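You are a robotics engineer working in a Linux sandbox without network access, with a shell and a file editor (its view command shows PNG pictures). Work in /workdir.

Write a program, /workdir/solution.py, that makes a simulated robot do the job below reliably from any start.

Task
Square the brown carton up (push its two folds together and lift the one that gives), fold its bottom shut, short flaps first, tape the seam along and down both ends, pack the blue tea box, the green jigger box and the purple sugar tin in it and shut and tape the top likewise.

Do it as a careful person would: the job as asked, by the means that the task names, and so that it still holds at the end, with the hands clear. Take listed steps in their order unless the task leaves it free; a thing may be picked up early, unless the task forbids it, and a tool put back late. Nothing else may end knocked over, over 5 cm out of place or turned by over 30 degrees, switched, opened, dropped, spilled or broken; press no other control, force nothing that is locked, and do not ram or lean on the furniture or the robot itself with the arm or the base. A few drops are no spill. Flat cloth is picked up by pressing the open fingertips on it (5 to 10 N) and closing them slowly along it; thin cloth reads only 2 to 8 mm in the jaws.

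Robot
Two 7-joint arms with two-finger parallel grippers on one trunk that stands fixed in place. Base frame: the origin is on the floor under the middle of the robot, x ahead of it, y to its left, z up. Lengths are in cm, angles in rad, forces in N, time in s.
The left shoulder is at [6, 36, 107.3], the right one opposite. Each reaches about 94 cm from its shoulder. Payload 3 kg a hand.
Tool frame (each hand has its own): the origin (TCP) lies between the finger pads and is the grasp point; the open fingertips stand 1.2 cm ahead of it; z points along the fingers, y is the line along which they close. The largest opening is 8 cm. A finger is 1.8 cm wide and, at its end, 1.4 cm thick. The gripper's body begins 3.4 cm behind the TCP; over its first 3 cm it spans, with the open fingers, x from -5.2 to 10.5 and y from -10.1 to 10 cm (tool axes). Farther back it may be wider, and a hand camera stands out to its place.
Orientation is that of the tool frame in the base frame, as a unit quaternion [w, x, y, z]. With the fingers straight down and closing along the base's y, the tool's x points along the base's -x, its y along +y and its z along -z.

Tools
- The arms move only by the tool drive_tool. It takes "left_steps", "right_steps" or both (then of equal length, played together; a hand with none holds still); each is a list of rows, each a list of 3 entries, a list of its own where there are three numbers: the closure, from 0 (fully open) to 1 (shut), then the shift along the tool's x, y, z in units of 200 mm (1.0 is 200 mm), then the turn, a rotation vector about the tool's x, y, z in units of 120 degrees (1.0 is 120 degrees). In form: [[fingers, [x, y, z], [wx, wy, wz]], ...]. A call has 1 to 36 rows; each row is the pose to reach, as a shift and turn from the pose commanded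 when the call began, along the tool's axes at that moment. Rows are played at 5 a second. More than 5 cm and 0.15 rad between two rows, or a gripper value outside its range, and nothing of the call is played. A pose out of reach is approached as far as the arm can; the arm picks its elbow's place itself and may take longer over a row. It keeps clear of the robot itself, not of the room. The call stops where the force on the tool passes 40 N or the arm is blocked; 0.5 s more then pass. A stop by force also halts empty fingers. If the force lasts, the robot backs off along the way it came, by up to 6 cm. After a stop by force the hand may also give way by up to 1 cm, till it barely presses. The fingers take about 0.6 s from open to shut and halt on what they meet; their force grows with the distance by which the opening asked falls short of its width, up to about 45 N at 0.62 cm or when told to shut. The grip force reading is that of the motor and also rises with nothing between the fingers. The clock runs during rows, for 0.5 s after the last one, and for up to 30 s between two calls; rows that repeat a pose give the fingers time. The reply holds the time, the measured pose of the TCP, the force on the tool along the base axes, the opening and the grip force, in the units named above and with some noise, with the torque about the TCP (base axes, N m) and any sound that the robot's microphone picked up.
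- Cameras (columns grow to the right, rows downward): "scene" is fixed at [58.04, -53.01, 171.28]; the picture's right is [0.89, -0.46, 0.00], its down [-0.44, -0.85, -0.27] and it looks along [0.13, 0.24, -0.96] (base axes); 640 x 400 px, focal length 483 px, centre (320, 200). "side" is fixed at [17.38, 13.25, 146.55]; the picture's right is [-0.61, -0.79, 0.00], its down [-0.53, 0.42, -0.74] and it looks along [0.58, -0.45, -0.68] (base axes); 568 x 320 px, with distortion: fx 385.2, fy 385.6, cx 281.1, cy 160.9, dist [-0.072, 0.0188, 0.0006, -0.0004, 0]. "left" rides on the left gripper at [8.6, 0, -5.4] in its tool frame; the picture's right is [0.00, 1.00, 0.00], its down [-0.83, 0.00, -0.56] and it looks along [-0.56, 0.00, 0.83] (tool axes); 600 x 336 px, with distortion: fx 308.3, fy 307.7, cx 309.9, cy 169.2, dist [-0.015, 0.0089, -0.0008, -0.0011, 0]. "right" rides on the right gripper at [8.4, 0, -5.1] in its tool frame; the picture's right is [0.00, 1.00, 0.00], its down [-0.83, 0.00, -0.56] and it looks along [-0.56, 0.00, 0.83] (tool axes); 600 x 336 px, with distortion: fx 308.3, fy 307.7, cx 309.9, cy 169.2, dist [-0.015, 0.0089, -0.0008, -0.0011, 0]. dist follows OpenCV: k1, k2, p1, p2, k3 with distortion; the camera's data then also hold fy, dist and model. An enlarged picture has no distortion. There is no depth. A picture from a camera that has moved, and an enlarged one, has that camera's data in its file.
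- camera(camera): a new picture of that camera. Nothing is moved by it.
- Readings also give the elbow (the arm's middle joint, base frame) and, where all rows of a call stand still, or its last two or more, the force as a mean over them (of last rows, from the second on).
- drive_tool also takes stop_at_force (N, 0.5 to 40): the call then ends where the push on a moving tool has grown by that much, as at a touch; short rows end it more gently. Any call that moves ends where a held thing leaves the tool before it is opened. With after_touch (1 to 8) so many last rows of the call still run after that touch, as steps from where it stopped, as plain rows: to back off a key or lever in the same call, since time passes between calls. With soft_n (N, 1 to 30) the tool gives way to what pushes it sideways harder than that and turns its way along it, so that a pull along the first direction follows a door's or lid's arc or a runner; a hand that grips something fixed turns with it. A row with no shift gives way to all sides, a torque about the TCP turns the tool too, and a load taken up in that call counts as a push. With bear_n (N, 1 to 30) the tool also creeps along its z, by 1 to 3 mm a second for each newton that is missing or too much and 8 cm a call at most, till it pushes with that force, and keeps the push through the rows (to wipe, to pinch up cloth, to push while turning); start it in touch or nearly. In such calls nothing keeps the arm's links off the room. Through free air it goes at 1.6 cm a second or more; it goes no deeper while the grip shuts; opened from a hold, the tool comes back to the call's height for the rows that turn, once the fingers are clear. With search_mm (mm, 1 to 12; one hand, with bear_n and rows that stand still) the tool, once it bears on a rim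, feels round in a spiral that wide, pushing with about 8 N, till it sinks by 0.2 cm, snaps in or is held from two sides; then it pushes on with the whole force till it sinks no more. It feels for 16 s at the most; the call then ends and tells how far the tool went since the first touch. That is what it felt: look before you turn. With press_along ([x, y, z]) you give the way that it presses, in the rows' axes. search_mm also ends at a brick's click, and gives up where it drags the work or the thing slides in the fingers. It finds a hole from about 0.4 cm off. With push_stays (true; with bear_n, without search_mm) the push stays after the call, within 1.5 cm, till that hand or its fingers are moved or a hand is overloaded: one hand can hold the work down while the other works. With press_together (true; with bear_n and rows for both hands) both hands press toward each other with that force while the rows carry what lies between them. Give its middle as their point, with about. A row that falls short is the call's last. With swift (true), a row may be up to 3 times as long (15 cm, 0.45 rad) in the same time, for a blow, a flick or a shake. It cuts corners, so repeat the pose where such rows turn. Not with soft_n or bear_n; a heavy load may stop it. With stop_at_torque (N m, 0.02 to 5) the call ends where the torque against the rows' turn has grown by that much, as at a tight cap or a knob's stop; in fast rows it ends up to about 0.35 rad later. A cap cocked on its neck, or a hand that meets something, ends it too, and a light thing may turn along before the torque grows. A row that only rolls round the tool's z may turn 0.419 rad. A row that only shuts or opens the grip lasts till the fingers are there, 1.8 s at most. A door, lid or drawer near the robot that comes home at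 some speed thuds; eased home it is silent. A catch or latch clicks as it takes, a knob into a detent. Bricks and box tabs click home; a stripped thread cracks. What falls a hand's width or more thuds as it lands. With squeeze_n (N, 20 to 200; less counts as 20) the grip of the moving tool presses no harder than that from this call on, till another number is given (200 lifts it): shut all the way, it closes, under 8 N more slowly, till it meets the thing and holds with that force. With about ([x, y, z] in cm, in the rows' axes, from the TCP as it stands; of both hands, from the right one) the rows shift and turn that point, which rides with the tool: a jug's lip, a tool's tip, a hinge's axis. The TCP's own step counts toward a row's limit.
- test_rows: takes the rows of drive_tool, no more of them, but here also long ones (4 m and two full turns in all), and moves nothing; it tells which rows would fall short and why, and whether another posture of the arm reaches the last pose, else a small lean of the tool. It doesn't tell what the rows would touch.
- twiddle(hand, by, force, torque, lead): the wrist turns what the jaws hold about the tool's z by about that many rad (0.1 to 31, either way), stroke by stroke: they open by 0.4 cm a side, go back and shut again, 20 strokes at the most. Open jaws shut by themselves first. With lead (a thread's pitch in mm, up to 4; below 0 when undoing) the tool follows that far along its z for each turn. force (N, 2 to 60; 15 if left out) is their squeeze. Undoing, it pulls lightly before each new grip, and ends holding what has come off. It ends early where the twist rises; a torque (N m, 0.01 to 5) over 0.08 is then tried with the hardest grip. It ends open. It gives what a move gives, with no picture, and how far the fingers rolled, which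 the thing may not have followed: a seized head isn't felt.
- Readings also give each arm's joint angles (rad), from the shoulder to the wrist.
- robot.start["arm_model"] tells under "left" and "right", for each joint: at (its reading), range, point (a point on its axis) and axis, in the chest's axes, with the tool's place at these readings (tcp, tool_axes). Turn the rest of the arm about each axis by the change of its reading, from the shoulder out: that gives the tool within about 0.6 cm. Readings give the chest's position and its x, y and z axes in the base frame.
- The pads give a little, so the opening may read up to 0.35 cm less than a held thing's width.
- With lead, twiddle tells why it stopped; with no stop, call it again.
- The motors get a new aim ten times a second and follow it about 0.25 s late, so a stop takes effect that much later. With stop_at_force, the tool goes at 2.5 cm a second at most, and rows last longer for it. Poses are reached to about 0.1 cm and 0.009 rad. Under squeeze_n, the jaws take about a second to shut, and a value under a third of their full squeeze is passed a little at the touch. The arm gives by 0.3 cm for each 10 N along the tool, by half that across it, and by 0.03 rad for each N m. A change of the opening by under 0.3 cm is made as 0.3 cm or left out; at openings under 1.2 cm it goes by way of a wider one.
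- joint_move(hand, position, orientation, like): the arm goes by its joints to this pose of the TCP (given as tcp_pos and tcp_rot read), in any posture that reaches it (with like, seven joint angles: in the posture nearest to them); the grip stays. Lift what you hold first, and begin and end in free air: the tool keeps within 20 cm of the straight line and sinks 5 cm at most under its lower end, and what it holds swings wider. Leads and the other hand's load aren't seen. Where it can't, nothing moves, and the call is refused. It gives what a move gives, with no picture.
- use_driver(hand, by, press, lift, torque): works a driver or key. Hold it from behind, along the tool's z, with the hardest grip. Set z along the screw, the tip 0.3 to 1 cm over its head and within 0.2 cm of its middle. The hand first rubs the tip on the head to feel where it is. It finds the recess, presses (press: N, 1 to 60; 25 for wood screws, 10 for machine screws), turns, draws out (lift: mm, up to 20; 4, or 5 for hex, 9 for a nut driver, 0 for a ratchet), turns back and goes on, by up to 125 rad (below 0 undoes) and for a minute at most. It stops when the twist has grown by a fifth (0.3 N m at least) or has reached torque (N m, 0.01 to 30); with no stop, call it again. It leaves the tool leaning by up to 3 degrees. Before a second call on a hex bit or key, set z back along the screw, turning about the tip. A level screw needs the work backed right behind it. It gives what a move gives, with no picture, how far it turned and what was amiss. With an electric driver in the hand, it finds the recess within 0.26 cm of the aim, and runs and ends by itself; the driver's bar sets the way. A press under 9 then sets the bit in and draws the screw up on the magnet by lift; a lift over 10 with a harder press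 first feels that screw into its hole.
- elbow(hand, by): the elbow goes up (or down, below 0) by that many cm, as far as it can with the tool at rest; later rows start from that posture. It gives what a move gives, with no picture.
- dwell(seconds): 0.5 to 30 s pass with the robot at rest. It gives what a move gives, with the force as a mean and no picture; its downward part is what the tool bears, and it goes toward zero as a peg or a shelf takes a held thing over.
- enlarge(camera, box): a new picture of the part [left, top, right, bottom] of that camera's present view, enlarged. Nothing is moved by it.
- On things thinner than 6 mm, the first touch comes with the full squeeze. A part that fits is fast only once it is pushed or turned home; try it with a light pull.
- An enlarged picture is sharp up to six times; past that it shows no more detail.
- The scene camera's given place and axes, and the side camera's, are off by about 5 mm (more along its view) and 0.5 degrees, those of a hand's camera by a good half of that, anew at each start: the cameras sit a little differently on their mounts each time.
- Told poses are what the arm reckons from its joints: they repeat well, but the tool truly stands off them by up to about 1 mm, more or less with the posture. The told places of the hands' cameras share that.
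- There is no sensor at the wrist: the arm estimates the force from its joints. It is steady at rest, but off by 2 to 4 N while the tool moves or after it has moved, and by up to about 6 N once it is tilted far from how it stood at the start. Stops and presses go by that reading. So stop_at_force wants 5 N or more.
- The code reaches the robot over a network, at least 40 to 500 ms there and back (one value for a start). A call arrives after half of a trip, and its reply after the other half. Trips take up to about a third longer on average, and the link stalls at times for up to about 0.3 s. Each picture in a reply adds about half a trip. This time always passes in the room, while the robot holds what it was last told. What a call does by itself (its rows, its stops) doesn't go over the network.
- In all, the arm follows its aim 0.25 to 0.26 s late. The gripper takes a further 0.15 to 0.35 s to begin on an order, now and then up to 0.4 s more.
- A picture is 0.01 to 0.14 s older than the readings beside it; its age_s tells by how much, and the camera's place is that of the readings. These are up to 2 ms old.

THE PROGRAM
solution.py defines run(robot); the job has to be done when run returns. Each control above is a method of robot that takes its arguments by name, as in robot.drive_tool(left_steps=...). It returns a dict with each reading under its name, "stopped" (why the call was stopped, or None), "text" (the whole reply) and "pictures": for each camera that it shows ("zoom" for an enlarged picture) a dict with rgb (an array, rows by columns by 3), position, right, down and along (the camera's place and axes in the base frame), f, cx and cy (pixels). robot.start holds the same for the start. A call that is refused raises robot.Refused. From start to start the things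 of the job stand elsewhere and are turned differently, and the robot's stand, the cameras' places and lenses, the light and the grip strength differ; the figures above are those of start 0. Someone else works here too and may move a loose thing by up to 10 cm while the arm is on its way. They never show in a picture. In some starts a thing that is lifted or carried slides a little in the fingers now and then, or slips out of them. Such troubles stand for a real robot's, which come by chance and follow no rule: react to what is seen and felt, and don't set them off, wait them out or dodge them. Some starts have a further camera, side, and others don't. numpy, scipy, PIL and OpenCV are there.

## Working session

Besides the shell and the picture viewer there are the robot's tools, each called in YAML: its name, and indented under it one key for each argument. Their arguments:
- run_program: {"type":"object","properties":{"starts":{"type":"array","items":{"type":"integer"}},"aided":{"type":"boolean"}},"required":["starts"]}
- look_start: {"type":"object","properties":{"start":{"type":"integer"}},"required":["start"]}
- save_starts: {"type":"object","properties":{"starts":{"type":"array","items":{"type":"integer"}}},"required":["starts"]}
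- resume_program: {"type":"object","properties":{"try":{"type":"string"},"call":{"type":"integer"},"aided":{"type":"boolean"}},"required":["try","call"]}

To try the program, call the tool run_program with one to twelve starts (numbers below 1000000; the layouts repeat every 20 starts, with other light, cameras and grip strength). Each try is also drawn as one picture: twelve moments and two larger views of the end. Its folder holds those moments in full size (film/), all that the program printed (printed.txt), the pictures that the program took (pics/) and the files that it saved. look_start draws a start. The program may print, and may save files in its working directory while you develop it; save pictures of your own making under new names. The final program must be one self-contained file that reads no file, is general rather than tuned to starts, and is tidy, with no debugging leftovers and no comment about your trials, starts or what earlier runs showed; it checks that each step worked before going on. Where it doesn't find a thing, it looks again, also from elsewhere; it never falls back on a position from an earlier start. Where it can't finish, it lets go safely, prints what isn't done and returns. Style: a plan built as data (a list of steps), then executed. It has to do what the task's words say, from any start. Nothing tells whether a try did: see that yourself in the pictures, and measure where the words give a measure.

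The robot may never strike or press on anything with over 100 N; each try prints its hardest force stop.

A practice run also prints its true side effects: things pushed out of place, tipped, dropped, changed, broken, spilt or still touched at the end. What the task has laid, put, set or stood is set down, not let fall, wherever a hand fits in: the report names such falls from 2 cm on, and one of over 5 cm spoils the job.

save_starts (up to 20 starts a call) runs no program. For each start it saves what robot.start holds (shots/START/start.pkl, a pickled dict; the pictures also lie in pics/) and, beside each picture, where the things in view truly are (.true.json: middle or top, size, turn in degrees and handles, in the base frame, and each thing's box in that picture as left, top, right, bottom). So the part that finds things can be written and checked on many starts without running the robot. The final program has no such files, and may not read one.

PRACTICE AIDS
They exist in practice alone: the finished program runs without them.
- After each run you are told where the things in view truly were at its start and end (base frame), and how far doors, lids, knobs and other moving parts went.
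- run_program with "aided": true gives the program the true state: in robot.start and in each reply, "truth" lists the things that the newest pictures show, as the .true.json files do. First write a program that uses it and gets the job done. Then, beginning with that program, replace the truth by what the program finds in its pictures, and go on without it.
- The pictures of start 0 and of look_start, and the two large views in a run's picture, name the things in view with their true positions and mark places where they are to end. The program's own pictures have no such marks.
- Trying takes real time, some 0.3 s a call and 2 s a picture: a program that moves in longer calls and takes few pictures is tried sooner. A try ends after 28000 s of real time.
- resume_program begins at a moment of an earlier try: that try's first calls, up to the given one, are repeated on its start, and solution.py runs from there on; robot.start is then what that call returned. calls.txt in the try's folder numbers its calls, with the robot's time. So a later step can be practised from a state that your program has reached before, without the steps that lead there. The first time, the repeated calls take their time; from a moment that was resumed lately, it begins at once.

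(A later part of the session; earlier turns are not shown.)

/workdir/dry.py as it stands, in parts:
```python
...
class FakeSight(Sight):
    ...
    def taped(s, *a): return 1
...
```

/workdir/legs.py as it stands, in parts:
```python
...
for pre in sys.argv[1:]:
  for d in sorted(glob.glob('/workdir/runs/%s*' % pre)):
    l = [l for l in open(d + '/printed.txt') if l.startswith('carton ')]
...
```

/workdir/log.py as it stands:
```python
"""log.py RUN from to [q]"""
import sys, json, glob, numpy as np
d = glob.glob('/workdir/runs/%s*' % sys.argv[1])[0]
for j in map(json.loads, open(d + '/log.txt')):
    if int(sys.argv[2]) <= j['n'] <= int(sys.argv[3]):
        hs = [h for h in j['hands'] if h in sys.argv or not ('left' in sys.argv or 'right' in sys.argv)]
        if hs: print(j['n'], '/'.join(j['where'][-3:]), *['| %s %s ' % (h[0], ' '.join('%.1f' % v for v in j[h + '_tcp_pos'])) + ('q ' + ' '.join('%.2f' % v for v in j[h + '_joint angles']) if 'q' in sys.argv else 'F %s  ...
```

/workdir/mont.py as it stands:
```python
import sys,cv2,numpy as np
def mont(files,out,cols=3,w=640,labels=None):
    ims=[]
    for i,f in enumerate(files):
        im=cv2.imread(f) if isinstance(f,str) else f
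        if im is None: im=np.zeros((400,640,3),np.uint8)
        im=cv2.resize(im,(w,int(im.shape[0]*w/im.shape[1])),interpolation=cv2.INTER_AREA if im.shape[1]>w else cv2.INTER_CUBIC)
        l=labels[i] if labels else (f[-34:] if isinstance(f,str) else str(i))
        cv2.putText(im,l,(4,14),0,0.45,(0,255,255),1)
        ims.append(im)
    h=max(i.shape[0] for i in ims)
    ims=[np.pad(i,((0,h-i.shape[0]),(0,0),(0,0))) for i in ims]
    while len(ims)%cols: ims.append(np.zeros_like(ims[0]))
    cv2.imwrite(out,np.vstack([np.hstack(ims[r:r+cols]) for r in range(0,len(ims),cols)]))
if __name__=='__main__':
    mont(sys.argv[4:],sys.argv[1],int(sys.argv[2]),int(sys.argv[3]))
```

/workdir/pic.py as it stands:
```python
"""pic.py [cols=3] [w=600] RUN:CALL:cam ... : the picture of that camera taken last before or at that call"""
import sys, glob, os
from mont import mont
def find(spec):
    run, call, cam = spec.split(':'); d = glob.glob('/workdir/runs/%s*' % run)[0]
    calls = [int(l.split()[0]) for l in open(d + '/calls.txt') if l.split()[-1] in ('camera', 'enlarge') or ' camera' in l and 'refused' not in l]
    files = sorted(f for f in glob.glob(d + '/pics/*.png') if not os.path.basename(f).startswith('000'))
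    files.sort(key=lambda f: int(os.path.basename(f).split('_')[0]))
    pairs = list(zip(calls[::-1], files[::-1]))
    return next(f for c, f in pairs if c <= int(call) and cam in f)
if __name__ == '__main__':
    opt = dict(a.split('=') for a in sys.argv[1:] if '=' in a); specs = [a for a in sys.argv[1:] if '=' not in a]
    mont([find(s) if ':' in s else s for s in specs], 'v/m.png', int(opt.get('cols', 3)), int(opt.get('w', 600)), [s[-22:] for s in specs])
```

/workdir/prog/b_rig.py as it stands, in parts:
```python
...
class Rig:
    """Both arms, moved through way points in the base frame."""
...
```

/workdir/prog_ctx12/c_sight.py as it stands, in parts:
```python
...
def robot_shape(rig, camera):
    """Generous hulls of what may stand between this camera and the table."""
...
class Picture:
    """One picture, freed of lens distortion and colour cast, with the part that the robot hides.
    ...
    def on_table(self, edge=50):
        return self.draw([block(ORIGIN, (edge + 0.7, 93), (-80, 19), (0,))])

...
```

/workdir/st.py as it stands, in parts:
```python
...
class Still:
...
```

```bash
cd /workdir && grep -n "taped" runs/082_start115/sight.txt | head -12 | cut -c1-120; sed -n '/^7 /,/TROUBLE/p' runs/082_start115/sight.txt | cut -c1-160 | head -24; python3 pic.py 082_start115:283:scene 082_start115:291:scene 082_start115:291:side 082_start115:303:right 082_start115:303:left 082_start115:315:left cols=3 w=560
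```

```text
56:  #290 taped   [0.00 0.60 0.40 0.00]    0.0s
57:  #294 taped   [0.00 0.60 0.40 0.00]    0.0s
58:  #299 taped   [0.00 0.63 0.66 0.00]    0.0s
59:  #305 taped   [0.00 0.00 0.37 0.69]    0.0s
60:  #310 taped   [0.00 0.00 0.37 0.00]    0.0s
61:  #316 taped   [0.00 0.63 0.57 0.00]    0.0s
62:  #321 taped   [0.00 0.63 0.00 0.00]    0.0s
63:  #327 taped   [0.00 0.00 0.46 0.06]    0.0s
65:  #332 taped   [0.00 0.63 0.46 0.00]    0.0s
75:  #404 taped   [0.00 0.63 0.43 0.00]    0.0s
76:  #408 taped   [0.00 0.63 0.43 0.00]    0.0s
77:  #413 taped   [0.00 0.63 0.57 0.00]    0.0s
7 tape the bottom (call 217, t=349)
  #223 gun 0 (85.14, -60.05, 9.5 deg) [0.57 1.04 0.24 0.00 0.00] err +0.1 +0.1 -0   5.5s
  #227 carton  (71.51, -6.10, -19.9 deg) [0.96 0.91] err -0.1 -0.2 +0 reck -0.1 -0.1 -0 bbf=51 btf=0 bw=93 fbf=50 ftf=1 lbf=90 ltf=0 lw=87 rbf=90 rtf=-0 rw=87 0
  #233 gun 0 (84.89, -59.78, 9.5 deg) [0.86 1.04 0.00 0.00 0.00] err -0.1 +0.3 -0 reck +0.1 +0.1 -0  0.3s
  #237 seat -1.39
  #243 carton  (71.53, -6.07, -19.9 deg) [0.96 0.84] err -0.1 -0.1 +0 reck -0.1 -0.2 +0 bbf=51 btf=0 bw=93 fbf=50 ftf=1 lbf=90 ltf=0 lw=87 rbf=90 rtf=-0 rw=87 0
  #252 carton  (71.52, -6.10, -19.9 deg) [0.97 0.80] err -0.1 -0.2 +0 reck -0.1 -0.1 +0 bbf=90 bw=93 fbf=90 ftf=1 lbf=90 ltf=0 lw=87 rbf=90 rtf=-0 rw=87 0.2s
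  #254 seat -1.4
  #276 seat -1.36
  #286 carton  (71.55, -6.08, -19.5 deg) [0.94 0.82] err -0.2 -0.2 -2 reck -0.2 -0.2 -2 lbf=90 lw=87 0.2s
  #290 taped   [0.00 0.60 0.40 0.00]    0.0s
  #294 taped   [0.00 0.60 0.40 0.00]    0.0s
  #299 taped   [0.00 0.63 0.66 0.00]    0.0s
  #305 taped   [0.00 0.00 0.37 0.69]    0.0s
  #310 taped   [0.00 0.00 0.37 0.00]    0.0s
  #316 taped   [0.00 0.63 0.57 0.00]    0.0s
  #321 taped   [0.00 0.63 0.00 0.00]    0.0s
  #327 taped   [0.00 0.00 0.46 0.06]    0.0s
  TROUBLE 327 Trouble('the tape on the seam is not to be seen') ['tape_seam', 'search', 'need']
```

View /workdir/v/m.png

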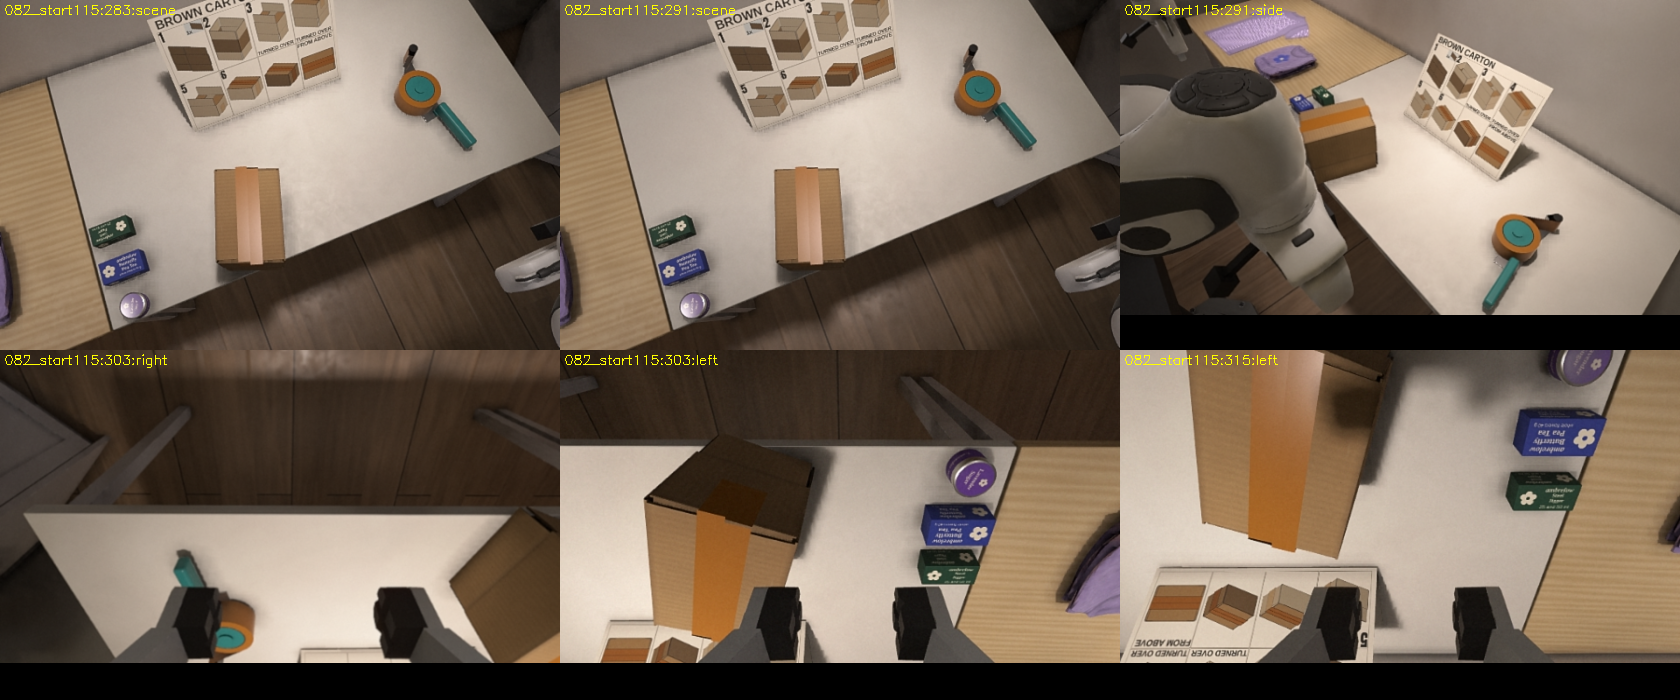

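```bash
cd /workdir && cat > dd.py <<'EOF'
"""dd.py RUN [n]: drop episodes, compactly"""
import sys, glob, re
d = glob.glob('/workdir/runs/%s*' % sys.argv[1])[0]; L = open(d + '/sight.txt').read().split('\n')
idx = [i for i, l in enumerate(L) if l.startswith('DROP')]; k = int(sys.argv[2]); n = int(sys.argv[3]) if len(sys.argv) > 3 else 25
for l in [l for l in L[idx[k]:] if 'carton  (' not in l and 'prefers' not in l and 'seat' not in l][:n]: print(re.sub(r' reck.*| +\d+\.\ds$| deg', '', l)[:150])
EOF
python3 dd.py 082_start111 1 22; python3 dd.py 082_start113 1 4;  python3 dd.py 082_start115 0 26; python3 dd.py 082_start117 3 22; grep -B14 -m1 TROUBLE runs/082_start117/sight.txt | cut -c1-130
```

```text
DROP down 0.56 call 506
  #512 gun  None [0.38 0.93 0.89 -90.00 21.50] true (69.20, -40.00, -123.0)
  #516 gun  None [0.38 0.94 0.91 -90.00 21.50] true (69.20, -40.00, -123.0)
  #521 gun  None [0.18 0.97 0.81 90.00 6.50] true (69.20, -40.00, -123.0)
  #528 gun -90 (68.94, -39.45, -124.2) [0.70 0.93 0.37 -90.00 21.50] err -0.3 +0.6 -1
  #533 gun -90 (69.36, -39.99, -122.2) [0.57 0.97 0.30 -90.00 21.50] err +0.2 +0.0 +1
  #540 gun -90 (68.44, -40.52, -123.2) [0.50 0.97 0.55 -90.00 21.50] err -0.8 -0.5 -0
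  #551 gun -90 (69.82, -38.93, -114.0) [0.57 0.95 0.23 -90.00 21.50] err +0.1 -0.1 +0
  #558 gun -90 (68.71, -39.08, -117.5) [0.57 0.98 0.22 -90.00 21.50] err -1.0 -0.3 -4
  #568 gun -90 (70.19, -37.65, -110.0) [0.56 0.94 0.42 -90.00 21.50] err -0.0 -0.3 -1
  #575 gun -90 (69.22, -37.65, -114.2) [0.55 0.99 0.36 -90.00 21.50] err -1.0 -0.3 -5
  #586 gun -90 (70.95, -35.67, -107.0) [0.54 0.94 0.48 -90.00 21.50] err +0.2 -0.3 +1
  #593 gun -90 (69.84, -35.44, -113.0) [0.54 0.98 0.38 -90.00 21.50] err -1.0 -0.0 -5
  #604 gun -90 (71.38, -34.39, -108.0) [0.43 0.95 0.50 -90.00 21.50] err -0.0 -0.5 +0
  #611 gun -90 (69.74, -35.62, -113.0) [0.45 1.01 0.38 -90.00 21.50] err -1.7 -1.7 -5
  #616 gun  None [0.49 0.96 0.76 -90.00 0.00] true (71.40, -33.90, -108.0)
  #620 gun  None [0.49 0.96 0.75 -90.00 0.00] true (71.40, -33.90, -108.0)
  #627 gun  None [0.35 0.97 0.89 90.00 6.50] true (71.40, -33.90, -108.0)
  #632 gun  None [0.15 1.04 0.69 90.00 6.50] true (71.40, -33.90, -108.0)
  #639 gun  None [0.50 0.96 0.85 90.00 6.50] true (71.40, -33.90, -108.0)
  #644 gun -90 (71.35, -34.57, -108.0) [0.44 0.95 0.57 -90.00 21.50] err -0.0 -0.7 +0
  #651 gun -90 (69.75, -35.85, -113.5) [0.44 1.00 0.38 -90.00 21.50] err -1.6 -1.9 -6
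DROP down 0.43 call 458
  #464 gun  None [0.91 0.00 0.22 -90.00 -17.00]
  #468 gun  None [0.93 0.00 0.23 -90.00 -17.00]
  #473 gun  None [0.93 0.00 0.23 -90.00 -17.00]
DROP far1 0.94 call 1203
  #1209 gun  None [0.36 0.92 0.90 0.00 0.00]
  #1213 gun  None [0.35 0.92 0.91 0.00 0.00]
  #1219 gun  None [0.65 0.87 0.88 0.00 0.00]
  #1226 gun 0 (95.06, -18.57, 118.8) [0.47 0.93 0.67 0.00 0.00]
  #1231 gun 0 (95.16, -18.50, 118.2) [0.43 0.92 0.65 0.00 0.00]
  #1257 gun 0 (95.10, -18.52, 116.8) [0.80 0.83 0.00 0.00 0.00]
  #1264 gun 0 (95.16, -18.78, 117.0) [0.67 0.84 0.57 0.00 0.00] err +0.2 -0.4 +0
  #1275 gun 0 (92.07, -19.35, 147.0) [0.75 0.88 0.49 0.00 0.00]
  #1282 gun 0 (91.91, -19.49, 148.2) [0.71 0.58 0.47 0.00 0.00] err -0.1 -0.3 +0
  #1295 gun 0 (80.69, -37.78, 148.0) [0.73 0.91 0.28 0.00 0.00] err +0.2 +0.0 -1
  #1302 gun 0 (80.21, -37.83, 149.8) [0.92 0.90 0.00 0.00 0.00] err -0.3 -0.0 +1
  #1312 gun 0 (74.80, -48.30, 147.8) [0.75 0.94 0.34 0.00 0.00] err +0.2 +0.1 -0
  #1319 gun 0 (74.33, -48.44, 148.8) [0.91 0.88 0.00 0.00 0.00] err -0.3 -0.0 +1
  #1329 gun 0 (74.54, -48.37, 147.8) [0.75 0.95 0.34 0.00 0.00] err +0.1 +0.1 -0
  #1336 gun 0 (74.09, -48.61, 148.5) [0.91 0.87 0.00 0.00 0.00] err -0.3 -0.1 +0
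  #1347 gun 0 (74.64, -48.23, 147.5) [0.75 0.93 0.35 0.00 0.00] err +0.1 +0.2 -0
  #1354 gun 0 (74.19, -48.46, 148.5) [0.91 0.87 0.00 0.00 0.00] err -0.3 -0.1 +0
  #1365 gun 0 (74.46, -48.62, 147.2) [0.75 0.94 0.00 0.00 0.00] err +0.2 +0.1 +0
  #1372 gun 0 (74.06, -48.77, 147.8) [0.91 0.87 0.00 0.00 0.00] err -0.2 -0.1 +1
  #1383 gun 0 (74.32, -48.83, 146.8) [0.75 0.95 0.00 0.00 0.00] err +0.2 +0.1 -0
  #1390 gun 0 (73.83, -48.99, 147.5) [0.91 0.87 0.00 0.00 0.00] err -0.3 -0.1 +0
  #1401 gun 0 (74.10, -49.03, 146.5) [0.75 0.94 0.00 0.00 0.00] err +0.1 -0.0 +0
  #1407 gun 0 (74.14, -48.90, 147.0) [0.94 0.35 0.00 0.00 0.00] err +0.1 +0.1 +1
  TROUBLE 1412 Trouble('a move was stopped: stopped in row 15 (right hand): the held thing left the tool; the commanded pose is now the measured one')
  #1418 gun 0 (80.46, -45.08, 159.8) [0.70 0.93 0.46 0.00 0.00] err +0.3 -0.1 -0
DROP far2 0.75 call 1041
  #1048 gun  None [0.05 1.06 0.46 -90.00 21.50]
  #1052 gun  None [0.05 1.06 0.50 -90.00 21.50]
  #1057 gun  None [0.20 1.06 0.89 -90.00 21.50]
  #1064 gun  None [0.14 1.05 0.00 -90.00 -17.00]
  #1069 gun  None [0.32 1.04 0.20 -90.00 -33.00]
  #1075 gun  None [0.21 1.04 0.00 -90.00 -33.00]
  #1080 gun  None [0.11 1.06 0.80 180.00 0.00]
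  #1086 gun  None [0.31 0.93 0.08 -90.00 -17.00] true (96.30, -19.50, 165.0)
  TROUBLE 1086 Trouble('the tape gun is not to be seen') ['put_gun_back', 'search', 'need']
  #1091 gun  None [0.08 1.07 0.75 180.00 0.00]
  #1095 gun  None [0.08 1.06 0.69 180.00 0.00]
  #1100 gun  None [0.17 1.06 0.97 -90.00 21.50]
  #1107 gun  None [0.14 1.05 0.00 -90.00 -17.00]
  #1112 gun  None [0.32 1.03 0.21 -90.00 -33.00]
  #1118 gun  None [0.21 1.05 0.00 -90.00 -33.00]
  #1123 gun  None [0.12 1.05 0.00 -90.00 -33.00]
  #1129 gun  None [0.30 0.90 0.03 -90.00 -17.00] true (96.30, -19.50, 165.0)
  TROUBLE 1129 Trouble('the tape gun is not to be seen') ['put_gun_back', 'search', 'need']
  #1134 gun  None [0.06 1.07 0.44 -90.00 21.50]
  #1138 gun  None [0.06 1.06 0.51 -90.00 21.50]
  #1143 gun  None [0.20 1.06 0.90 -90.00 21.50]
  #62 item green (66.86, -6.70, 4.0 deg) [0.81 0.88 -0.43] err -0.1 -0.4 +0 reck +0.1 +0.3 +0  0.2s
  #78 item blue  (60.22, 25.29, 88.0 deg) [0.43 0.86 -0.58] err +0.2 +0.2 -2 reck +0.0 -0.1 +0  0.1s
  #78 item green None [0.26 0.79 -0.63] true (80.00, 25.10, -90.0 deg) reck +0.0 -0.1 +0  0.1s
  #82 item green None [0.26 0.79 -0.63] true (80.00, 25.10, -90.0 deg) reck +0.0 -0.1 +0  0.1s
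  #86 item green None [0.26 0.79 -0.63] true (80.00, 25.10, -90.0 deg) reck +0.0 -0.1 +0  0.1s
  #91 item green (80.66, 25.79, 80.0 deg) [0.41 0.82 -0.51] err +0.7 +0.7 -10 reck +0.0 -0.1 +0  0.1s
  #91 item purpl (70.06, 25.62, 90.0 deg) [0.80 0.80 -0.33] err +0.2 +0.5 -90 reck +0.1 -0.1 -90  0.0s
2 square the carton up (call 91, t=120)
  #98 flat  (76.26, -22.93, -75.8 deg) [0.99 0.47 -0.02] err -0.6 +1.1 +8 reck +0.4 -0.0 -1  0.2s
  #105 flat  (76.82, -24.86, -75.5 deg) [0.99 0.56 0.00] err -0.1 -0.9 +8 reck -0.6 +1.1 +8  0.2s
  #112 flat  (76.16, -22.45, -76.1 deg) [0.98 0.43 0.00] err -0.7 +1.6 +8 reck -0.1 -0.9 +8  0.2s
  #119 flat  (76.88, -24.98, -74.5 deg) [0.99 0.58 0.01] err -0.0 -1.0 +10 reck -0.7 +1.6 +8  0.2s
  #126 flat  (76.14, -22.43, -76.8 deg) [0.98 0.43 0.00] err -0.8 +1.6 +7 reck -0.0 -1.0 +10  0.2s
  #133 flat  (76.85, -24.85, -74.4 deg) [0.99 0.57 0.00] err -0.1 -0.8 +10 reck -0.8 +1.6 +7  0.2s
  TROUBLE 133 Trouble('the carton does not stay where it is seen') ['square_up', 'approach', 'lay_out', 'drag', 'close_in_on_carto
```

```bash
cd /workdir && python3 log.py 082_start111 535 562 right | cut -c1-130; python3 pic.py 082_start111:540:right 082_start111:551:scene 082_start111:644:scene 082_start117:1048:scene 082_start117:1086:right 082_start117:1069:right 082_start117:105:scene 082_start117:105:right 082_start117:78:scene cols=3 w=560
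```

```text
536 close_in/approach/hover | r 67.3 -43.1 91.8 F 1 1 2 w2.41  
541 put_gun_back/find_gun/pull_gun | r 66.3 -43.6 88.2 F 1 1 -0 w2.41  
542 find_gun/pull_gun/drag | r 66.3 -43.6 87.7 F 2 0 2 w2.41  stopped in row 5 (right hand): the force on the to
543 pull_gun/drag/bear | r 66.3 -43.6 87.6 F -0 0 8 w2.44  
544 pull_gun/drag/bear | r 66.3 -43.6 87.6 F -1 0 10 w2.44  
545 find_gun/pull_gun/drag | r 65.3 -56.8 87.3 F 2 1 3 w2.41  
546 put_gun_back/find_gun/rise | r 65.4 -56.8 104.0 F 2 2 1 w2.41  
547 put_gun_back/find_gun/travel | r 58.0 -60.0 108.0 F 2 3 1 w6.40  
552 approach/hover/travel | r 68.3 -42.4 101.0 F 2 1 2 w2.41  
554 close_in/approach/hover | r 68.3 -42.4 91.8 F 2 1 1 w2.41  
559 put_gun_back/find_gun/pull_gun | r 67.0 -42.5 88.2 F 1 2 -1 w2.41  
560 find_gun/pull_gun/drag | r 67.0 -42.5 87.4 F 0 1 1 w2.41  stopped in row 6 (right hand): the force on the to
561 pull_gun/drag/bear | r 67.0 -42.5 87.4 F -0 1 7 w2.44  
562 find_gun/pull_gun/drag | r 66.1 -57.3 87.1 F 1 1 0 w2.41  
```

View /workdir/v/m.png

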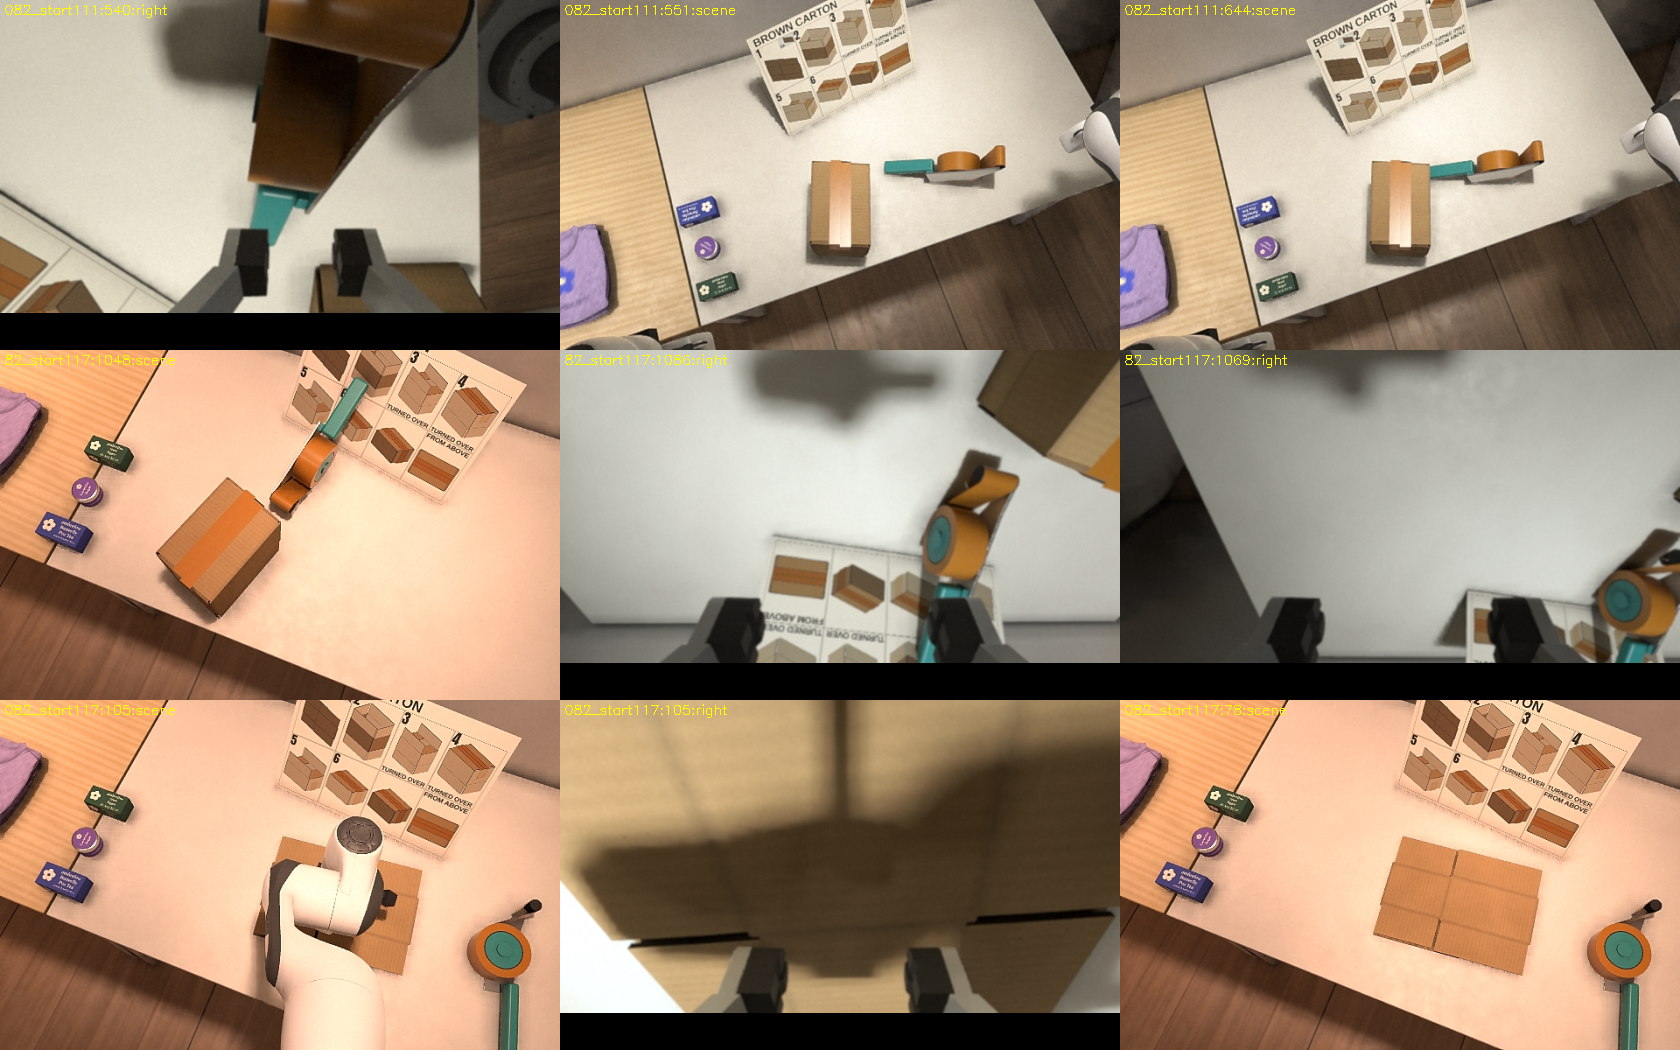

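```bash
cd /workdir
python3 - <<'EOF'
import json,glob,numpy as np
for d in sorted(glob.glob('runs/078*')+glob.glob('runs/08[12]*')):
    S=[json.loads(l) for l in open(d+'/states.txt')]
    print(d[5:], {k:(v and np.round(v,2).tolist()) for k,v in S[1]['white'].items()}, [k for k,v in S[-1]['white'].items() if v is None])
EOF
cat st.py | head -40; ls *.py
```

```text
078_start60 {'scene': [0.03, -0.06], 'side': [0.1, -0.1], 'left': [0.07, -0.08], 'right': [0.03, -0.07]} []
078_start61 {'scene': [0.06, -0.1], 'side': [0.06, -0.11], 'left': [0.04, -0.1], 'right': [0.08, -0.12]} []
078_start64 {'scene': [0.01, -0.08], 'side': [0.05, -0.08], 'left': [0.06, -0.09], 'right': [0.03, -0.08]} []
078_start65 {'scene': [0.02, -0.1], 'side': None, 'left': [0.01, -0.08], 'right': [0.04, -0.09]} ['side']
078_start66 {'scene': [0.03, -0.07], 'side': [0.02, -0.07], 'left': [0.05, -0.08], 'right': [0.13, -0.13]} []
078_start67 {'scene': [0.05, -0.09], 'side': [0.03, -0.12], 'left': [0.03, -0.07], 'right': [0.04, -0.08]} []
078_start68 {'scene': [0.02, -0.05], 'side': [-0.03, -0.02], 'left': [0.03, -0.08], 'right': [0.04, -0.07]} []
078_start71 {'scene': [0.04, 0.0], 'side': [0.02, -0.03], 'left': [0.01, -0.02], 'right': [0.05, -0.03]} []
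078_start75 {'scene': [0.06, -0.06], 'side': [0.04, -0.06], 'left': [0.06, -0.07], 'right': [0.05, -0.06]} []
078_start77 {'scene': [-0.01, -0.04], 'side': [0.01, -0.06], 'left': [0.04, -0.07], 'right': [-0.0, -0.06]} []
078_start78 {'scene': [0.09, -0.11], 'side': [0.04, -0.09], 'left': [0.06, -0.08], 'right': [0.07, -0.11]} []
078_start79 {'scene': [0.07, -0.1], 'side': [0.07, -0.08], 'left': [0.04, -0.06], 'right': [0.08, -0.09]} []
081_start80 {'scene': [0.11, -0.11], 'side': [0.03, -0.06], 'left': [0.07, -0.09], 'right': [0.11, -0.12]} []
081_start82 {'scene': [0.04, -0.03], 'side': [0.05, -0.05], 'left': [0.03, -0.04], 'right': [-0.06, 0.01]} []
081_start91 {'scene': [-0.02, -0.04], 'side': [-0.02, -0.1], 'left': [-0.02, -0.04], 'right': [-0.01, -0.04]} []
081_start93 {'scene': [0.01, -0.06], 'side': [0.02, -0.04], 'left': [0.03, -0.08], 'right': [0.02, -0.05]} []
081_start95 {'scene': [0.07, -0.11], 'side': [0.02, -0.07], 'left': None, 'right': [0.05, -0.1]} []
081_start97 {'scene': [0.01, 0.01], 'side': [0.01, -0.0], 'left': [0.02, -0.02], 'right': [-0.0, -0.0]} []
082_start100 {'scene': [0.06, -0.09], 'side': [0.06, -0.1], 'left': [0.07, -0.1], 'right': [0.04, -0.08]} []
082_start102 {'scene': None, 'side': [-0.0, -0.04], 'left': [0.05, -0.06], 'right': [0.04, -0.07]} ['scene']
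082_start103 {'scene': [0.08, -0.13], 'side': None, 'left': [0.08, -0.12], 'right': [0.06, -0.12]} []
082_start105 {'scene': [0.04, -0.07], 'side': [0.04, -0.06], 'left': [0.06, -0.09], 'right': [0.06, -0.08]} []
082_start107 {'scene': [-0.0, -0.04], 'side': [0.03, -0.04], 'left': [0.02, -0.05], 'right': [0.09, -0.07]} []
082_start111 {'scene': [0.05, -0.09], 'side': [0.03, -0.07], 'left': None, 'right': [0.03, -0.09]} []
082_start113 {'scene': [0.04, -0.13], 'side': [0.03, -0.11], 'left': [0.06, -0.11], 'right': [0.04, -0.12]} []
082_start115 {'scene': [0.07, -0.07], 'side': [0.08, -0.09], 'left': [0.08, -0.08], 'right': [0.08, -0.09]} []
082_start117 {'scene': None, 'side': [0.04, -0.07], 'left': [0.05, -0.05], 'right': [-0.01, -0.04]} ['scene']
082_start119 {'scene': [0.07, -0.08], 'side': [0.03, -0.03], 'left': [-0.01, -0.0], 'right': [0.04, -0.05]} []
"""offline tests of the perception"""
import sys, pickle, time, lay, types
G={}
for n in ('a_geom','b_rig','c_sight','d_job'): exec(compile(open('/workdir/prog/%s.py'%n).read(),n,'exec'),G)
globals().update({k:v for k,v in G.items() if not k.startswith('__')})
from mont import mont
class Still:
    class Refused(Exception): pass
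    def __init__(s,k): s.start=pickle.load(open('/workdir/shots/%d/start.pkl'%k,'rb'))
    def camera(s,camera):
        if camera not in s.start['pictures']: raise s.Refused()
        return dict(s.start,pictures={camera:s.start['pictures'][camera]})
COL={BLUE:(255,0,0),TIN:(200,0,200),GREEN:(0,200,0),TEAL:(255,255,0),BROWN:(0,90,160),ORANGE:(0,200,255)}
def paint(P,rgb):
    im=cv2.cvtColor(cv2.cvtColor(rgb,cv2.COLOR_RGB2GRAY),cv2.COLOR_GRAY2BGR)
    for n,c in COL.items(): im[P.colour(n)]=c
    im[~P.free]=(rgb[...,::-1][~P.free]*np.array([.6,.6,1])).astype(np.uint8)
    return im
if __name__=='__main__':
    ims=[];L=[]
    for a in sys.argv[1:]:
        k,cam=a.split(':'); r=Still(int(k)); rig=Rig(r); d=r.start['pictures'][cam]
        P=Picture(d,robot_shape(rig,cam),np.zeros(2)); ims.append(paint(P,d['rgb'])); L.append(a+str(np.round(P.white,2)))
    mont(ims,'v/m.png',4,480,L)
cf.py
dd.py
dry.py
ds.py
dt.py
ends.py
exp.py
gam.py
gl.py
hd.py
hd2.py
lay.py
legs.py
log.py
mc.py
mont.py
pic.py
rp.py
solution.py
st.py
st1.py
sub.py
t1.py
t2.py
tools.py
tp.py
tq.py
```

save_starts:
  starts: [102,117,103,111,95,120,121,122,123,124,125,126,127,128,129,130,131,132,133,134]

```text
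shots/102: start.pkl, pics/000_scene.true.json, pics/000_right.true.json, pics/000_left.true.json, pics/000_side.true.json
shots/117: start.pkl, pics/000_scene.true.json, pics/000_right.true.json, pics/000_left.true.json, pics/000_side.true.json
shots/103: start.pkl, pics/000_scene.true.json, pics/000_right.true.json, pics/000_left.true.json, pics/000_side.true.json
shots/111: start.pkl, pics/000_scene.true.json, pics/000_right.true.json, pics/000_left.true.json, pics/000_side.true.json
shots/95: start.pkl, pics/000_scene.true.json, pics/000_right.true.json, pics/000_left.true.json, pics/000_side.true.json
shots/120: start.pkl, pics/000_scene.true.json, pics/000_right.true.json, pics/000_left.true.json, pics/000_side.true.json
shots/121: start.pkl, pics/000_scene.true.json, pics/000_right.true.json, pics/000_left.true.json, pics/000_side.true.json
shots/122: start.pkl, pics/000_scene.true.json, pics/000_right.true.json, pics/000_left.true.json, pics/000_side.true.json
shots/123: start.pkl, pics/000_scene.true.json, pics/000_right.true.json, pics/000_left.true.json, pics/000_side.true.json
shots/124: start.pkl, pics/000_scene.true.json, pics/000_right.true.json, pics/000_left.true.json, pics/000_side.true.json
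shots/125: start.pkl, pics/000_scene.true.json, pics/000_right.true.json, pics/000_left.true.json, pics/000_side.true.json
shots/126: start.pkl, pics/000_scene.true.json, pics/000_right.true.json, pics/000_left.true.json, pics/000_side.true.json
shots/127: start.pkl, pics/000_scene.true.json, pics/000_right.true.json, pics/000_left.true.json, pics/000_side.true.json
shots/128: start.pkl, pics/000_scene.true.json, pics/000_right.true.json, pics/000_left.true.json, pics/000_side.true.json
shots/129: start.pkl, pics/000_scene.true.json, pics/000_right.true.json, pics/000_left.true.json, pics/000_side.true.json
shots/130: start.pkl, pics/000_scene.true.json, pics/000_right.true.json, pics/000_left.true.json, pics/000_side.true.json
shots/131: start.pkl, pics/000_scene.true.json, pics/000_right.true.json, pics/000_left.true.json, pics/000_side.true.json
shots/132: start.pkl, pics/000_scene.true.json, pics/000_right.true.json, pics/000_left.true.json, pics/000_side.true.json
shots/133: start.pkl, pics/000_scene.true.json, pics/000_right.true.json, pics/000_left.true.json, pics/000_side.true.json
shots/134: start.pkl, pics/000_scene.true.json, pics/000_right.true.json, pics/000_left.true.json, pics/000_side.true.json
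```

save_starts:
  starts: [135,136,137,138,139,140,141,142,143,144,145,146,147,148,149,150,151,152,153,154]

```text
shots/135: start.pkl, pics/000_scene.true.json, pics/000_right.true.json, pics/000_left.true.json, pics/000_side.true.json
shots/136: start.pkl, pics/000_scene.true.json, pics/000_right.true.json, pics/000_left.true.json, pics/000_side.true.json
shots/137: start.pkl, pics/000_scene.true.json, pics/000_right.true.json, pics/000_left.true.json, pics/000_side.true.json
shots/138: start.pkl, pics/000_scene.true.json, pics/000_right.true.json, pics/000_left.true.json, pics/000_side.true.json
shots/139: start.pkl, pics/000_scene.true.json, pics/000_right.true.json, pics/000_left.true.json, pics/000_side.true.json
shots/140: start.pkl, pics/000_scene.true.json, pics/000_right.true.json, pics/000_left.true.json, pics/000_side.true.json
shots/141: start.pkl, pics/000_scene.true.json, pics/000_right.true.json, pics/000_left.true.json, pics/000_side.true.json
shots/142: start.pkl, pics/000_scene.true.json, pics/000_right.true.json, pics/000_left.true.json, pics/000_side.true.json
shots/143: start.pkl, pics/000_scene.true.json, pics/000_right.true.json, pics/000_left.true.json, pics/000_side.true.json
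shots/144: start.pkl, pics/000_scene.true.json, pics/000_right.true.json, pics/000_left.true.json, pics/000_side.true.json
shots/145: start.pkl, pics/000_scene.true.json, pics/000_right.true.json, pics/000_left.true.json, pics/000_side.true.json
shots/146: start.pkl, pics/000_scene.true.json, pics/000_right.true.json, pics/000_left.true.json, pics/000_side.true.json
shots/147: start.pkl, pics/000_scene.true.json, pics/000_right.true.json, pics/000_left.true.json, pics/000_side.true.json
shots/148: start.pkl, pics/000_scene.true.json, pics/000_right.true.json, pics/000_left.true.json, pics/000_side.true.json
shots/149: start.pkl, pics/000_scene.true.json, pics/000_right.true.json, pics/000_left.true.json, pics/000_side.true.json
shots/150: start.pkl, pics/000_scene.true.json, pics/000_right.true.json, pics/000_left.true.json, pics/000_side.true.json
shots/151: start.pkl, pics/000_scene.true.json, pics/000_right.true.json, pics/000_left.true.json, pics/000_side.true.json
shots/152: start.pkl, pics/000_scene.true.json, pics/000_right.true.json, pics/000_left.true.json, pics/000_side.true.json
shots/153: start.pkl, pics/000_scene.true.json, pics/000_right.true.json, pics/000_left.true.json, pics/000_side.true.json
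shots/154: start.pkl, pics/000_scene.true.json, pics/000_right.true.json, pics/000_left.true.json, pics/000_side.true.json
```

```bash
cd /workdir && cat st1.py; cat lay.py | head -20; ls shots | wc -l
```

```text
from st import *
ks=[int(a) for a in sys.argv[1:] if a.isdigit()]; cams=[a for a in sys.argv[1:] if not a.isdigit()]
for k in ks:
    r=Still(k); S=Sight(Rig(r)); T={}
    for j in (k%20,k%20+20): T.update(lay.truth(j))
    t=time.time(); P=S.look(cams); e=S.table_edge(P); S.edge=e or 50; out='%2d e=%s'%(k,e)
    def err(p,n,per):
        d=DEBUG.pop()[1:]; info=' '.join('%.1f'%v for v in np.ravel(d))
        if p is None: return ' | %s NONE (%s)'%(n[0],info)
        if n not in T: return ' | %s %.1f,%.1f,%.0f'%(n[0],*p.c[:2],p.yaw)
        return ' | %s %.1f %+.0f'%(n[0],np.linalg.norm(p.c[:2]-T[n]['centre'][:2]),wrap(p.yaw-T[n]['yaw'],per))
    for n in SIZES: out+=err(S.item(P,n),n,180 if n!=TIN else 1e-3)
    out+=err(S.flat(P),'brown carton',360)+err(S.gun(P),'teal tape gun',360)
    print(out)
from tools import *
def truth(k):
    T={}
    for f in sorted(glob.glob('/workdir/shots/%d/pics/*.true.json'%k)):
        j=json.load(open(f)); j=j if isinstance(j,list) else j.get('things',j)
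        for t in j: T[t['name']]=t
    if 'brown carton' not in T:
        for n,xo in (('brown carton back wall',13),('brown carton left wall',-3),('brown carton right wall',16)):
            if n in T:
                a=np.array(T[n]['axis']); ex=np.array([-a[1],a[0],0]); ex=ex*np.sign(ex@(np.array(T[n]['pivot'])-T[n]['centre']))*(-1 if 'right' in n else 1)
                T['brown carton']={'centre':np.round(np.array(T[n]['centre'])-xo*ex,1).tolist(),'yaw':math.degrees(math.atan2(ex[1],ex[0]))}; break
    return T
if __name__=='__main__':
    S=6; tiles=[]
    for k in range(20):
        T=truth(k); im=np.full((110*S//2,70*S//2*1+60,3),255,np.uint8)
        P=lambda p:(int((p[0]-40)*3),int((35-p[1])*3))
        def rect(c,yaw,xr,yr,col):
            R=rot(Z,yaw)[:2,:2]; cv2.polylines(im,[np.array([P(np.array(c[:2])+R@np.array(q)) for q in ((xr[0],yr[0]),(xr[1],yr[0]),(xr[1],yr[1]),(xr[0],yr[1]))])],True,col,1)
        c=T.get('brown carton',{'centre':[0,0],'yaw':0}); rect(c['centre'],c['yaw'],(-9.5,22.5),(-11.6,11.6),(0,80,160)); rect(c['centre'],c['yaw'],(20,22.5),(-11.6,-9),(0,0,255))
80
```

```bash
cd /workdir && cat > wb.py <<'EOF'
"""white balance statistics over the saved starts"""
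from st import *
import glob
rows=[]
for k in sorted(int(p.split('/')[-1]) for p in glob.glob('shots/*')):
    r=Still(k); rig=Rig(r)
    for cam,d in r.start['pictures'].items():
        P=Picture(d,robot_shape(rig,cam),None)
        rgb=cv2.GaussianBlur(np.asarray(d['rgb'],np.float32),(0,0),1.0); logs=np.log(rgb+6); tint=logs[...,::2]-logs[...,1:2]
        on=P.free&P.on_table(); 
        if on.mean()<0.02: rows.append((k,cam,on.mean(),None,P.white,0,0)); continue
        top=np.percentile(P.light[on],80); pale=on&(P.light>top-0.25)
        rows.append((k,cam,on.mean(),np.median(tint[pale],axis=0),P.white,(rgb.max(axis=2)>=248)[pale].mean(),np.exp(top)-6))
for k,cam,on,new,old,sat,top in rows:
    if new is None or old is None or np.abs(new-old).max()>0.03 or np.abs(new).max()>0.16 or sat>0.1: print(k,cam,'on %.2f'%on,new is not None and np.round(new,2),old is not None and np.round(old,2),'sat %.2f top %.0f'%(sat,top))
print(len(rows))
EOF
python3 wb.py
```

```text
1 side on 0.18 [ 0.05 -0.05] [ 0.05 -0.05] sat 0.15 top 224
4 left on 0.39 [ 0.04 -0.03] [ 0.04 -0.03] sat 0.38 top 242
4 side on 0.15 [ 0.01 -0.03] False sat 0.82 top 253
5 right on 0.48 [ 0.03 -0.09] [ 0.03 -0.09] sat 0.34 top 240
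5 left on 0.42 [ 0.06 -0.11] [ 0.07 -0.11] sat 0.66 top 241
5 side on 0.20 [ 0.03 -0.08] [ 0.03 -0.08] sat 0.13 top 232
6 right on 0.50 [ 0.06 -0.09] [ 0.06 -0.09] sat 0.15 top 217
6 side on 0.18 [ 0.03 -0.07] [ 0.03 -0.07] sat 0.13 top 228
7 scene on 0.19 [ 0.08 -0.11] [ 0.09 -0.11] sat 0.49 top 239
7 right on 0.64 [ 0.03 -0.11] [ 0.07 -0.11] sat 0.78 top 253
7 left on 0.38 [ 0.06 -0.1 ] [ 0.06 -0.1 ] sat 0.28 top 231
7 side on 0.26 [ 0.09 -0.16] [ 0.1  -0.16] sat 0.24 top 221
14 scene on 0.27 [ 0.07 -0.07] [ 0.07 -0.08] sat 0.13 top 219
14 side on 0.09 [ 0.04 -0.05] [ 0.04 -0.05] sat 0.11 top 223
15 right on 0.66 [ 0.05 -0.1 ] [ 0.08 -0.11] sat 0.49 top 225
15 left on 0.41 [ 0.   -0.06] False sat 0.94 top 254
15 side on 0.16 [ 0.07 -0.1 ] [ 0.08 -0.11] sat 0.23 top 227
16 scene on 0.27 [-0.   -0.03] [-0.   -0.03] sat 0.12 top 229
17 side on 0.17 [ 0.05 -0.09] [ 0.05 -0.09] sat 0.25 top 234
18 right on 0.61 [ 0.05 -0.04] [ 0.05 -0.05] sat 0.14 top 212
19 side on 0.20 [ 0.06 -0.04] [ 0.06 -0.04] sat 0.11 top 222
20 right on 0.55 [ 0.05 -0.07] [ 0.05 -0.07] sat 0.14 top 221
21 right on 0.41 [ 0.05 -0.07] [ 0.05 -0.08] sat 0.27 top 232
22 right on 0.49 [ 0.05 -0.11] [ 0.05 -0.11] sat 0.11 top 196
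23 scene on 0.13 [ 0.01 -0.02] [ 0.01 -0.02] sat 0.13 top 234
23 side on 0.15 [ 0.02 -0.01] [ 0.02 -0.02] sat 0.32 top 243
24 side on 0.15 [ 0.03 -0.04] [ 0.04 -0.04] sat 0.15 top 230
26 side on 0.14 [ 0.02 -0.01] [ 0.03 -0.01] sat 0.15 top 235
28 right on 0.39 [ 0. -0.] [ 0.03 -0.02] sat 0.86 top 255
29 scene on 0.20 [-0.02 -0.01] [-0.02 -0.01] sat 0.11 top 232
29 side on 0.10 [ 0.01 -0.04] [ 0.01 -0.04] sat 0.11 top 237
31 side on 0.15 [ 0.05 -0.07] [ 0.05 -0.07] sat 0.24 top 224
33 right on 0.63 [-0.01 -0.04] [-0.01 -0.04] sat 0.16 top 229
33 side on 0.17 [ 0.01 -0.04] [ 0.01 -0.05] sat 0.42 top 246
36 right on 0.62 [ 0.08 -0.1 ] [ 0.08 -0.1 ] sat 0.13 top 210
38 right on 0.65 [ 0.09 -0.08] [ 0.09 -0.09] sat 0.12 top 201
38 side on 0.20 [ 0.08 -0.11] [ 0.1  -0.11] sat 0.67 top 240
95 right on 0.49 [ 0.04 -0.1 ] [ 0.05 -0.11] sat 0.53 top 228
95 left on 0.39 [ 0.04 -0.09] [ 0.05 -0.1 ] sat 0.64 top 238
95 side on 0.21 [ 0.02 -0.06] [ 0.02 -0.07] sat 0.23 top 235
102 scene on 0.23 [ 0. -0.] False sat 0.92 top 254
102 right on 0.50 [ 0.04 -0.07] [ 0.04 -0.07] sat 0.32 top 228
103 side on 0.20 [ 0.07 -0.1 ] False sat 0.85 top 241
111 scene on 0.19 [ 0.05 -0.08] [ 0.05 -0.08] sat 0.11 top 225
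111 right on 0.73 [ 0.03 -0.09] [ 0.03 -0.09] sat 0.11 top 224
111 left on 0.04 [ 0.03 -0.09] False sat 0.78 top 248
117 scene on 0.39 [ 0.22 -0.19] False sat 0.66 top 209
117 right on 0.54 [-0.01 -0.04] [-0.01 -0.04] sat 0.51 top 253
117 side on 0.17 [ 0.04 -0.07] [ 0.04 -0.07] sat 0.24 top 237
120 scene on 0.44 [ 0.04 -0.08] [ 0.04 -0.08] sat 0.13 top 223
120 left on 0.51 [ 0.04 -0.07] [ 0.05 -0.07] sat 0.36 top 239
126 right on 0.48 [ 0.04 -0.05] [ 0.05 -0.06] sat 0.27 top 230
126 left on 0.44 [ 0.04 -0.09] [ 0.05 -0.09] sat 0.52 top 244
128 side on 0.14 [ 0.05 -0.09] [ 0.05 -0.1 ] sat 0.27 top 235
130 right on 0.56 [ 0.01 -0.07] [ 0.05 -0.09] sat 0.75 top 254
130 side on 0.16 [ 0.03 -0.05] [ 0.04 -0.05] sat 0.37 top 245
133 scene on 0.32 [ 0.06 -0.11] [ 0.07 -0.12] sat 0.27 top 230
133 right on 0.60 [ 0.05 -0.1 ] [ 0.05 -0.11] sat 0.17 top 227
133 side on 0.18 [ 0.07 -0.1 ] [ 0.08 -0.11] sat 0.44 top 235
134 scene on 0.38 [ 0.09 -0.11] [ 0.1  -0.11] sat 0.30 top 227
134 side on 0.19 [ 0.07 -0.11] [ 0.07 -0.11] sat 0.53 top 244
135 right on 0.56 [-0.   -0.06] [-0.   -0.06] sat 0.10 top 209
135 side on 0.17 [ 0.01 -0.06] [ 0.02 -0.07] sat 0.15 top 221
136 scene on 0.24 [ 0.07 -0.05] [ 0.08 -0.05] sat 0.13 top 213
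136 right on 0.65 [ 0.04 -0.02] [ 0.04 -0.02] sat 0.13 top 220
136 side on 0.16 [ 0.03 -0.02] [ 0.03 -0.02] sat 0.12 top 231
137 scene on 0.37 [ 0.06 -0.09] [ 0.06 -0.09] sat 0.28 top 233
137 side on 0.16 [ 0.05 -0.08] [ 0.05 -0.08] sat 0.44 top 238
142 scene on 0.27 [ 0.03 -0.07] [ 0.03 -0.07] sat 0.14 top 230
142 left on 0.04 [ 0. -0.] False sat 0.97 top 255
144 side on 0.18 [-0.   -0.02] [-0.   -0.02] sat 0.45 top 252
145 side on 0.21 [ 0.1  -0.09] [ 0.11 -0.09] sat 0.19 top 207
146 right on 0.75 [ 0.07 -0.06] [ 0.07 -0.06] sat 0.22 top 219
146 side on 0.20 [ 0.07 -0.08] [ 0.07 -0.08] sat 0.10 top 203
148 scene on 0.24 [ 0.07 -0.04] [ 0.07 -0.04] sat 0.13 top 220
148 right on 0.48 [ 0.03 -0.03] [ 0.03 -0.03] sat 0.25 top 239
149 scene on 0.30 [ 0.   -0.03] [ 0.06 -0.06] sat 0.84 top 255
149 right on 0.44 [ 0.05 -0.05] [ 0.06 -0.06] sat 0.38 top 238
149 left on 0.62 [ 0.11 -0.1 ] [ 0.11 -0.1 ] sat 0.39 top 225
149 side on 0.25 [ 0.03 -0.06] [ 0.04 -0.07] sat 0.35 top 241
150 right on 0.54 [ 0.02 -0.04] [ 0.03 -0.04] sat 0.10 top 222
150 left on 0.31 [ 0.04 -0.06] [ 0.05 -0.07] sat 0.45 top 241
150 side on 0.18 [ 0.   -0.06] False sat 0.89 top 254
151 scene on 0.21 [ 0.03 -0.08] [ 0.04 -0.09] sat 0.31 top 240
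151 side on 0.12 [ 0.   -0.08] False sat 0.93 top 255
154 scene on 0.18 [ 0.06 -0.08] [ 0.06 -0.08] sat 0.27 top 233
154 right on 0.45 [ 0.01 -0.05] [ 0.01 -0.05] sat 0.11 top 232
154 side on 0.22 [ 0.02 -0.08] [ 0.02 -0.08] sat 0.28 top 239
320
```

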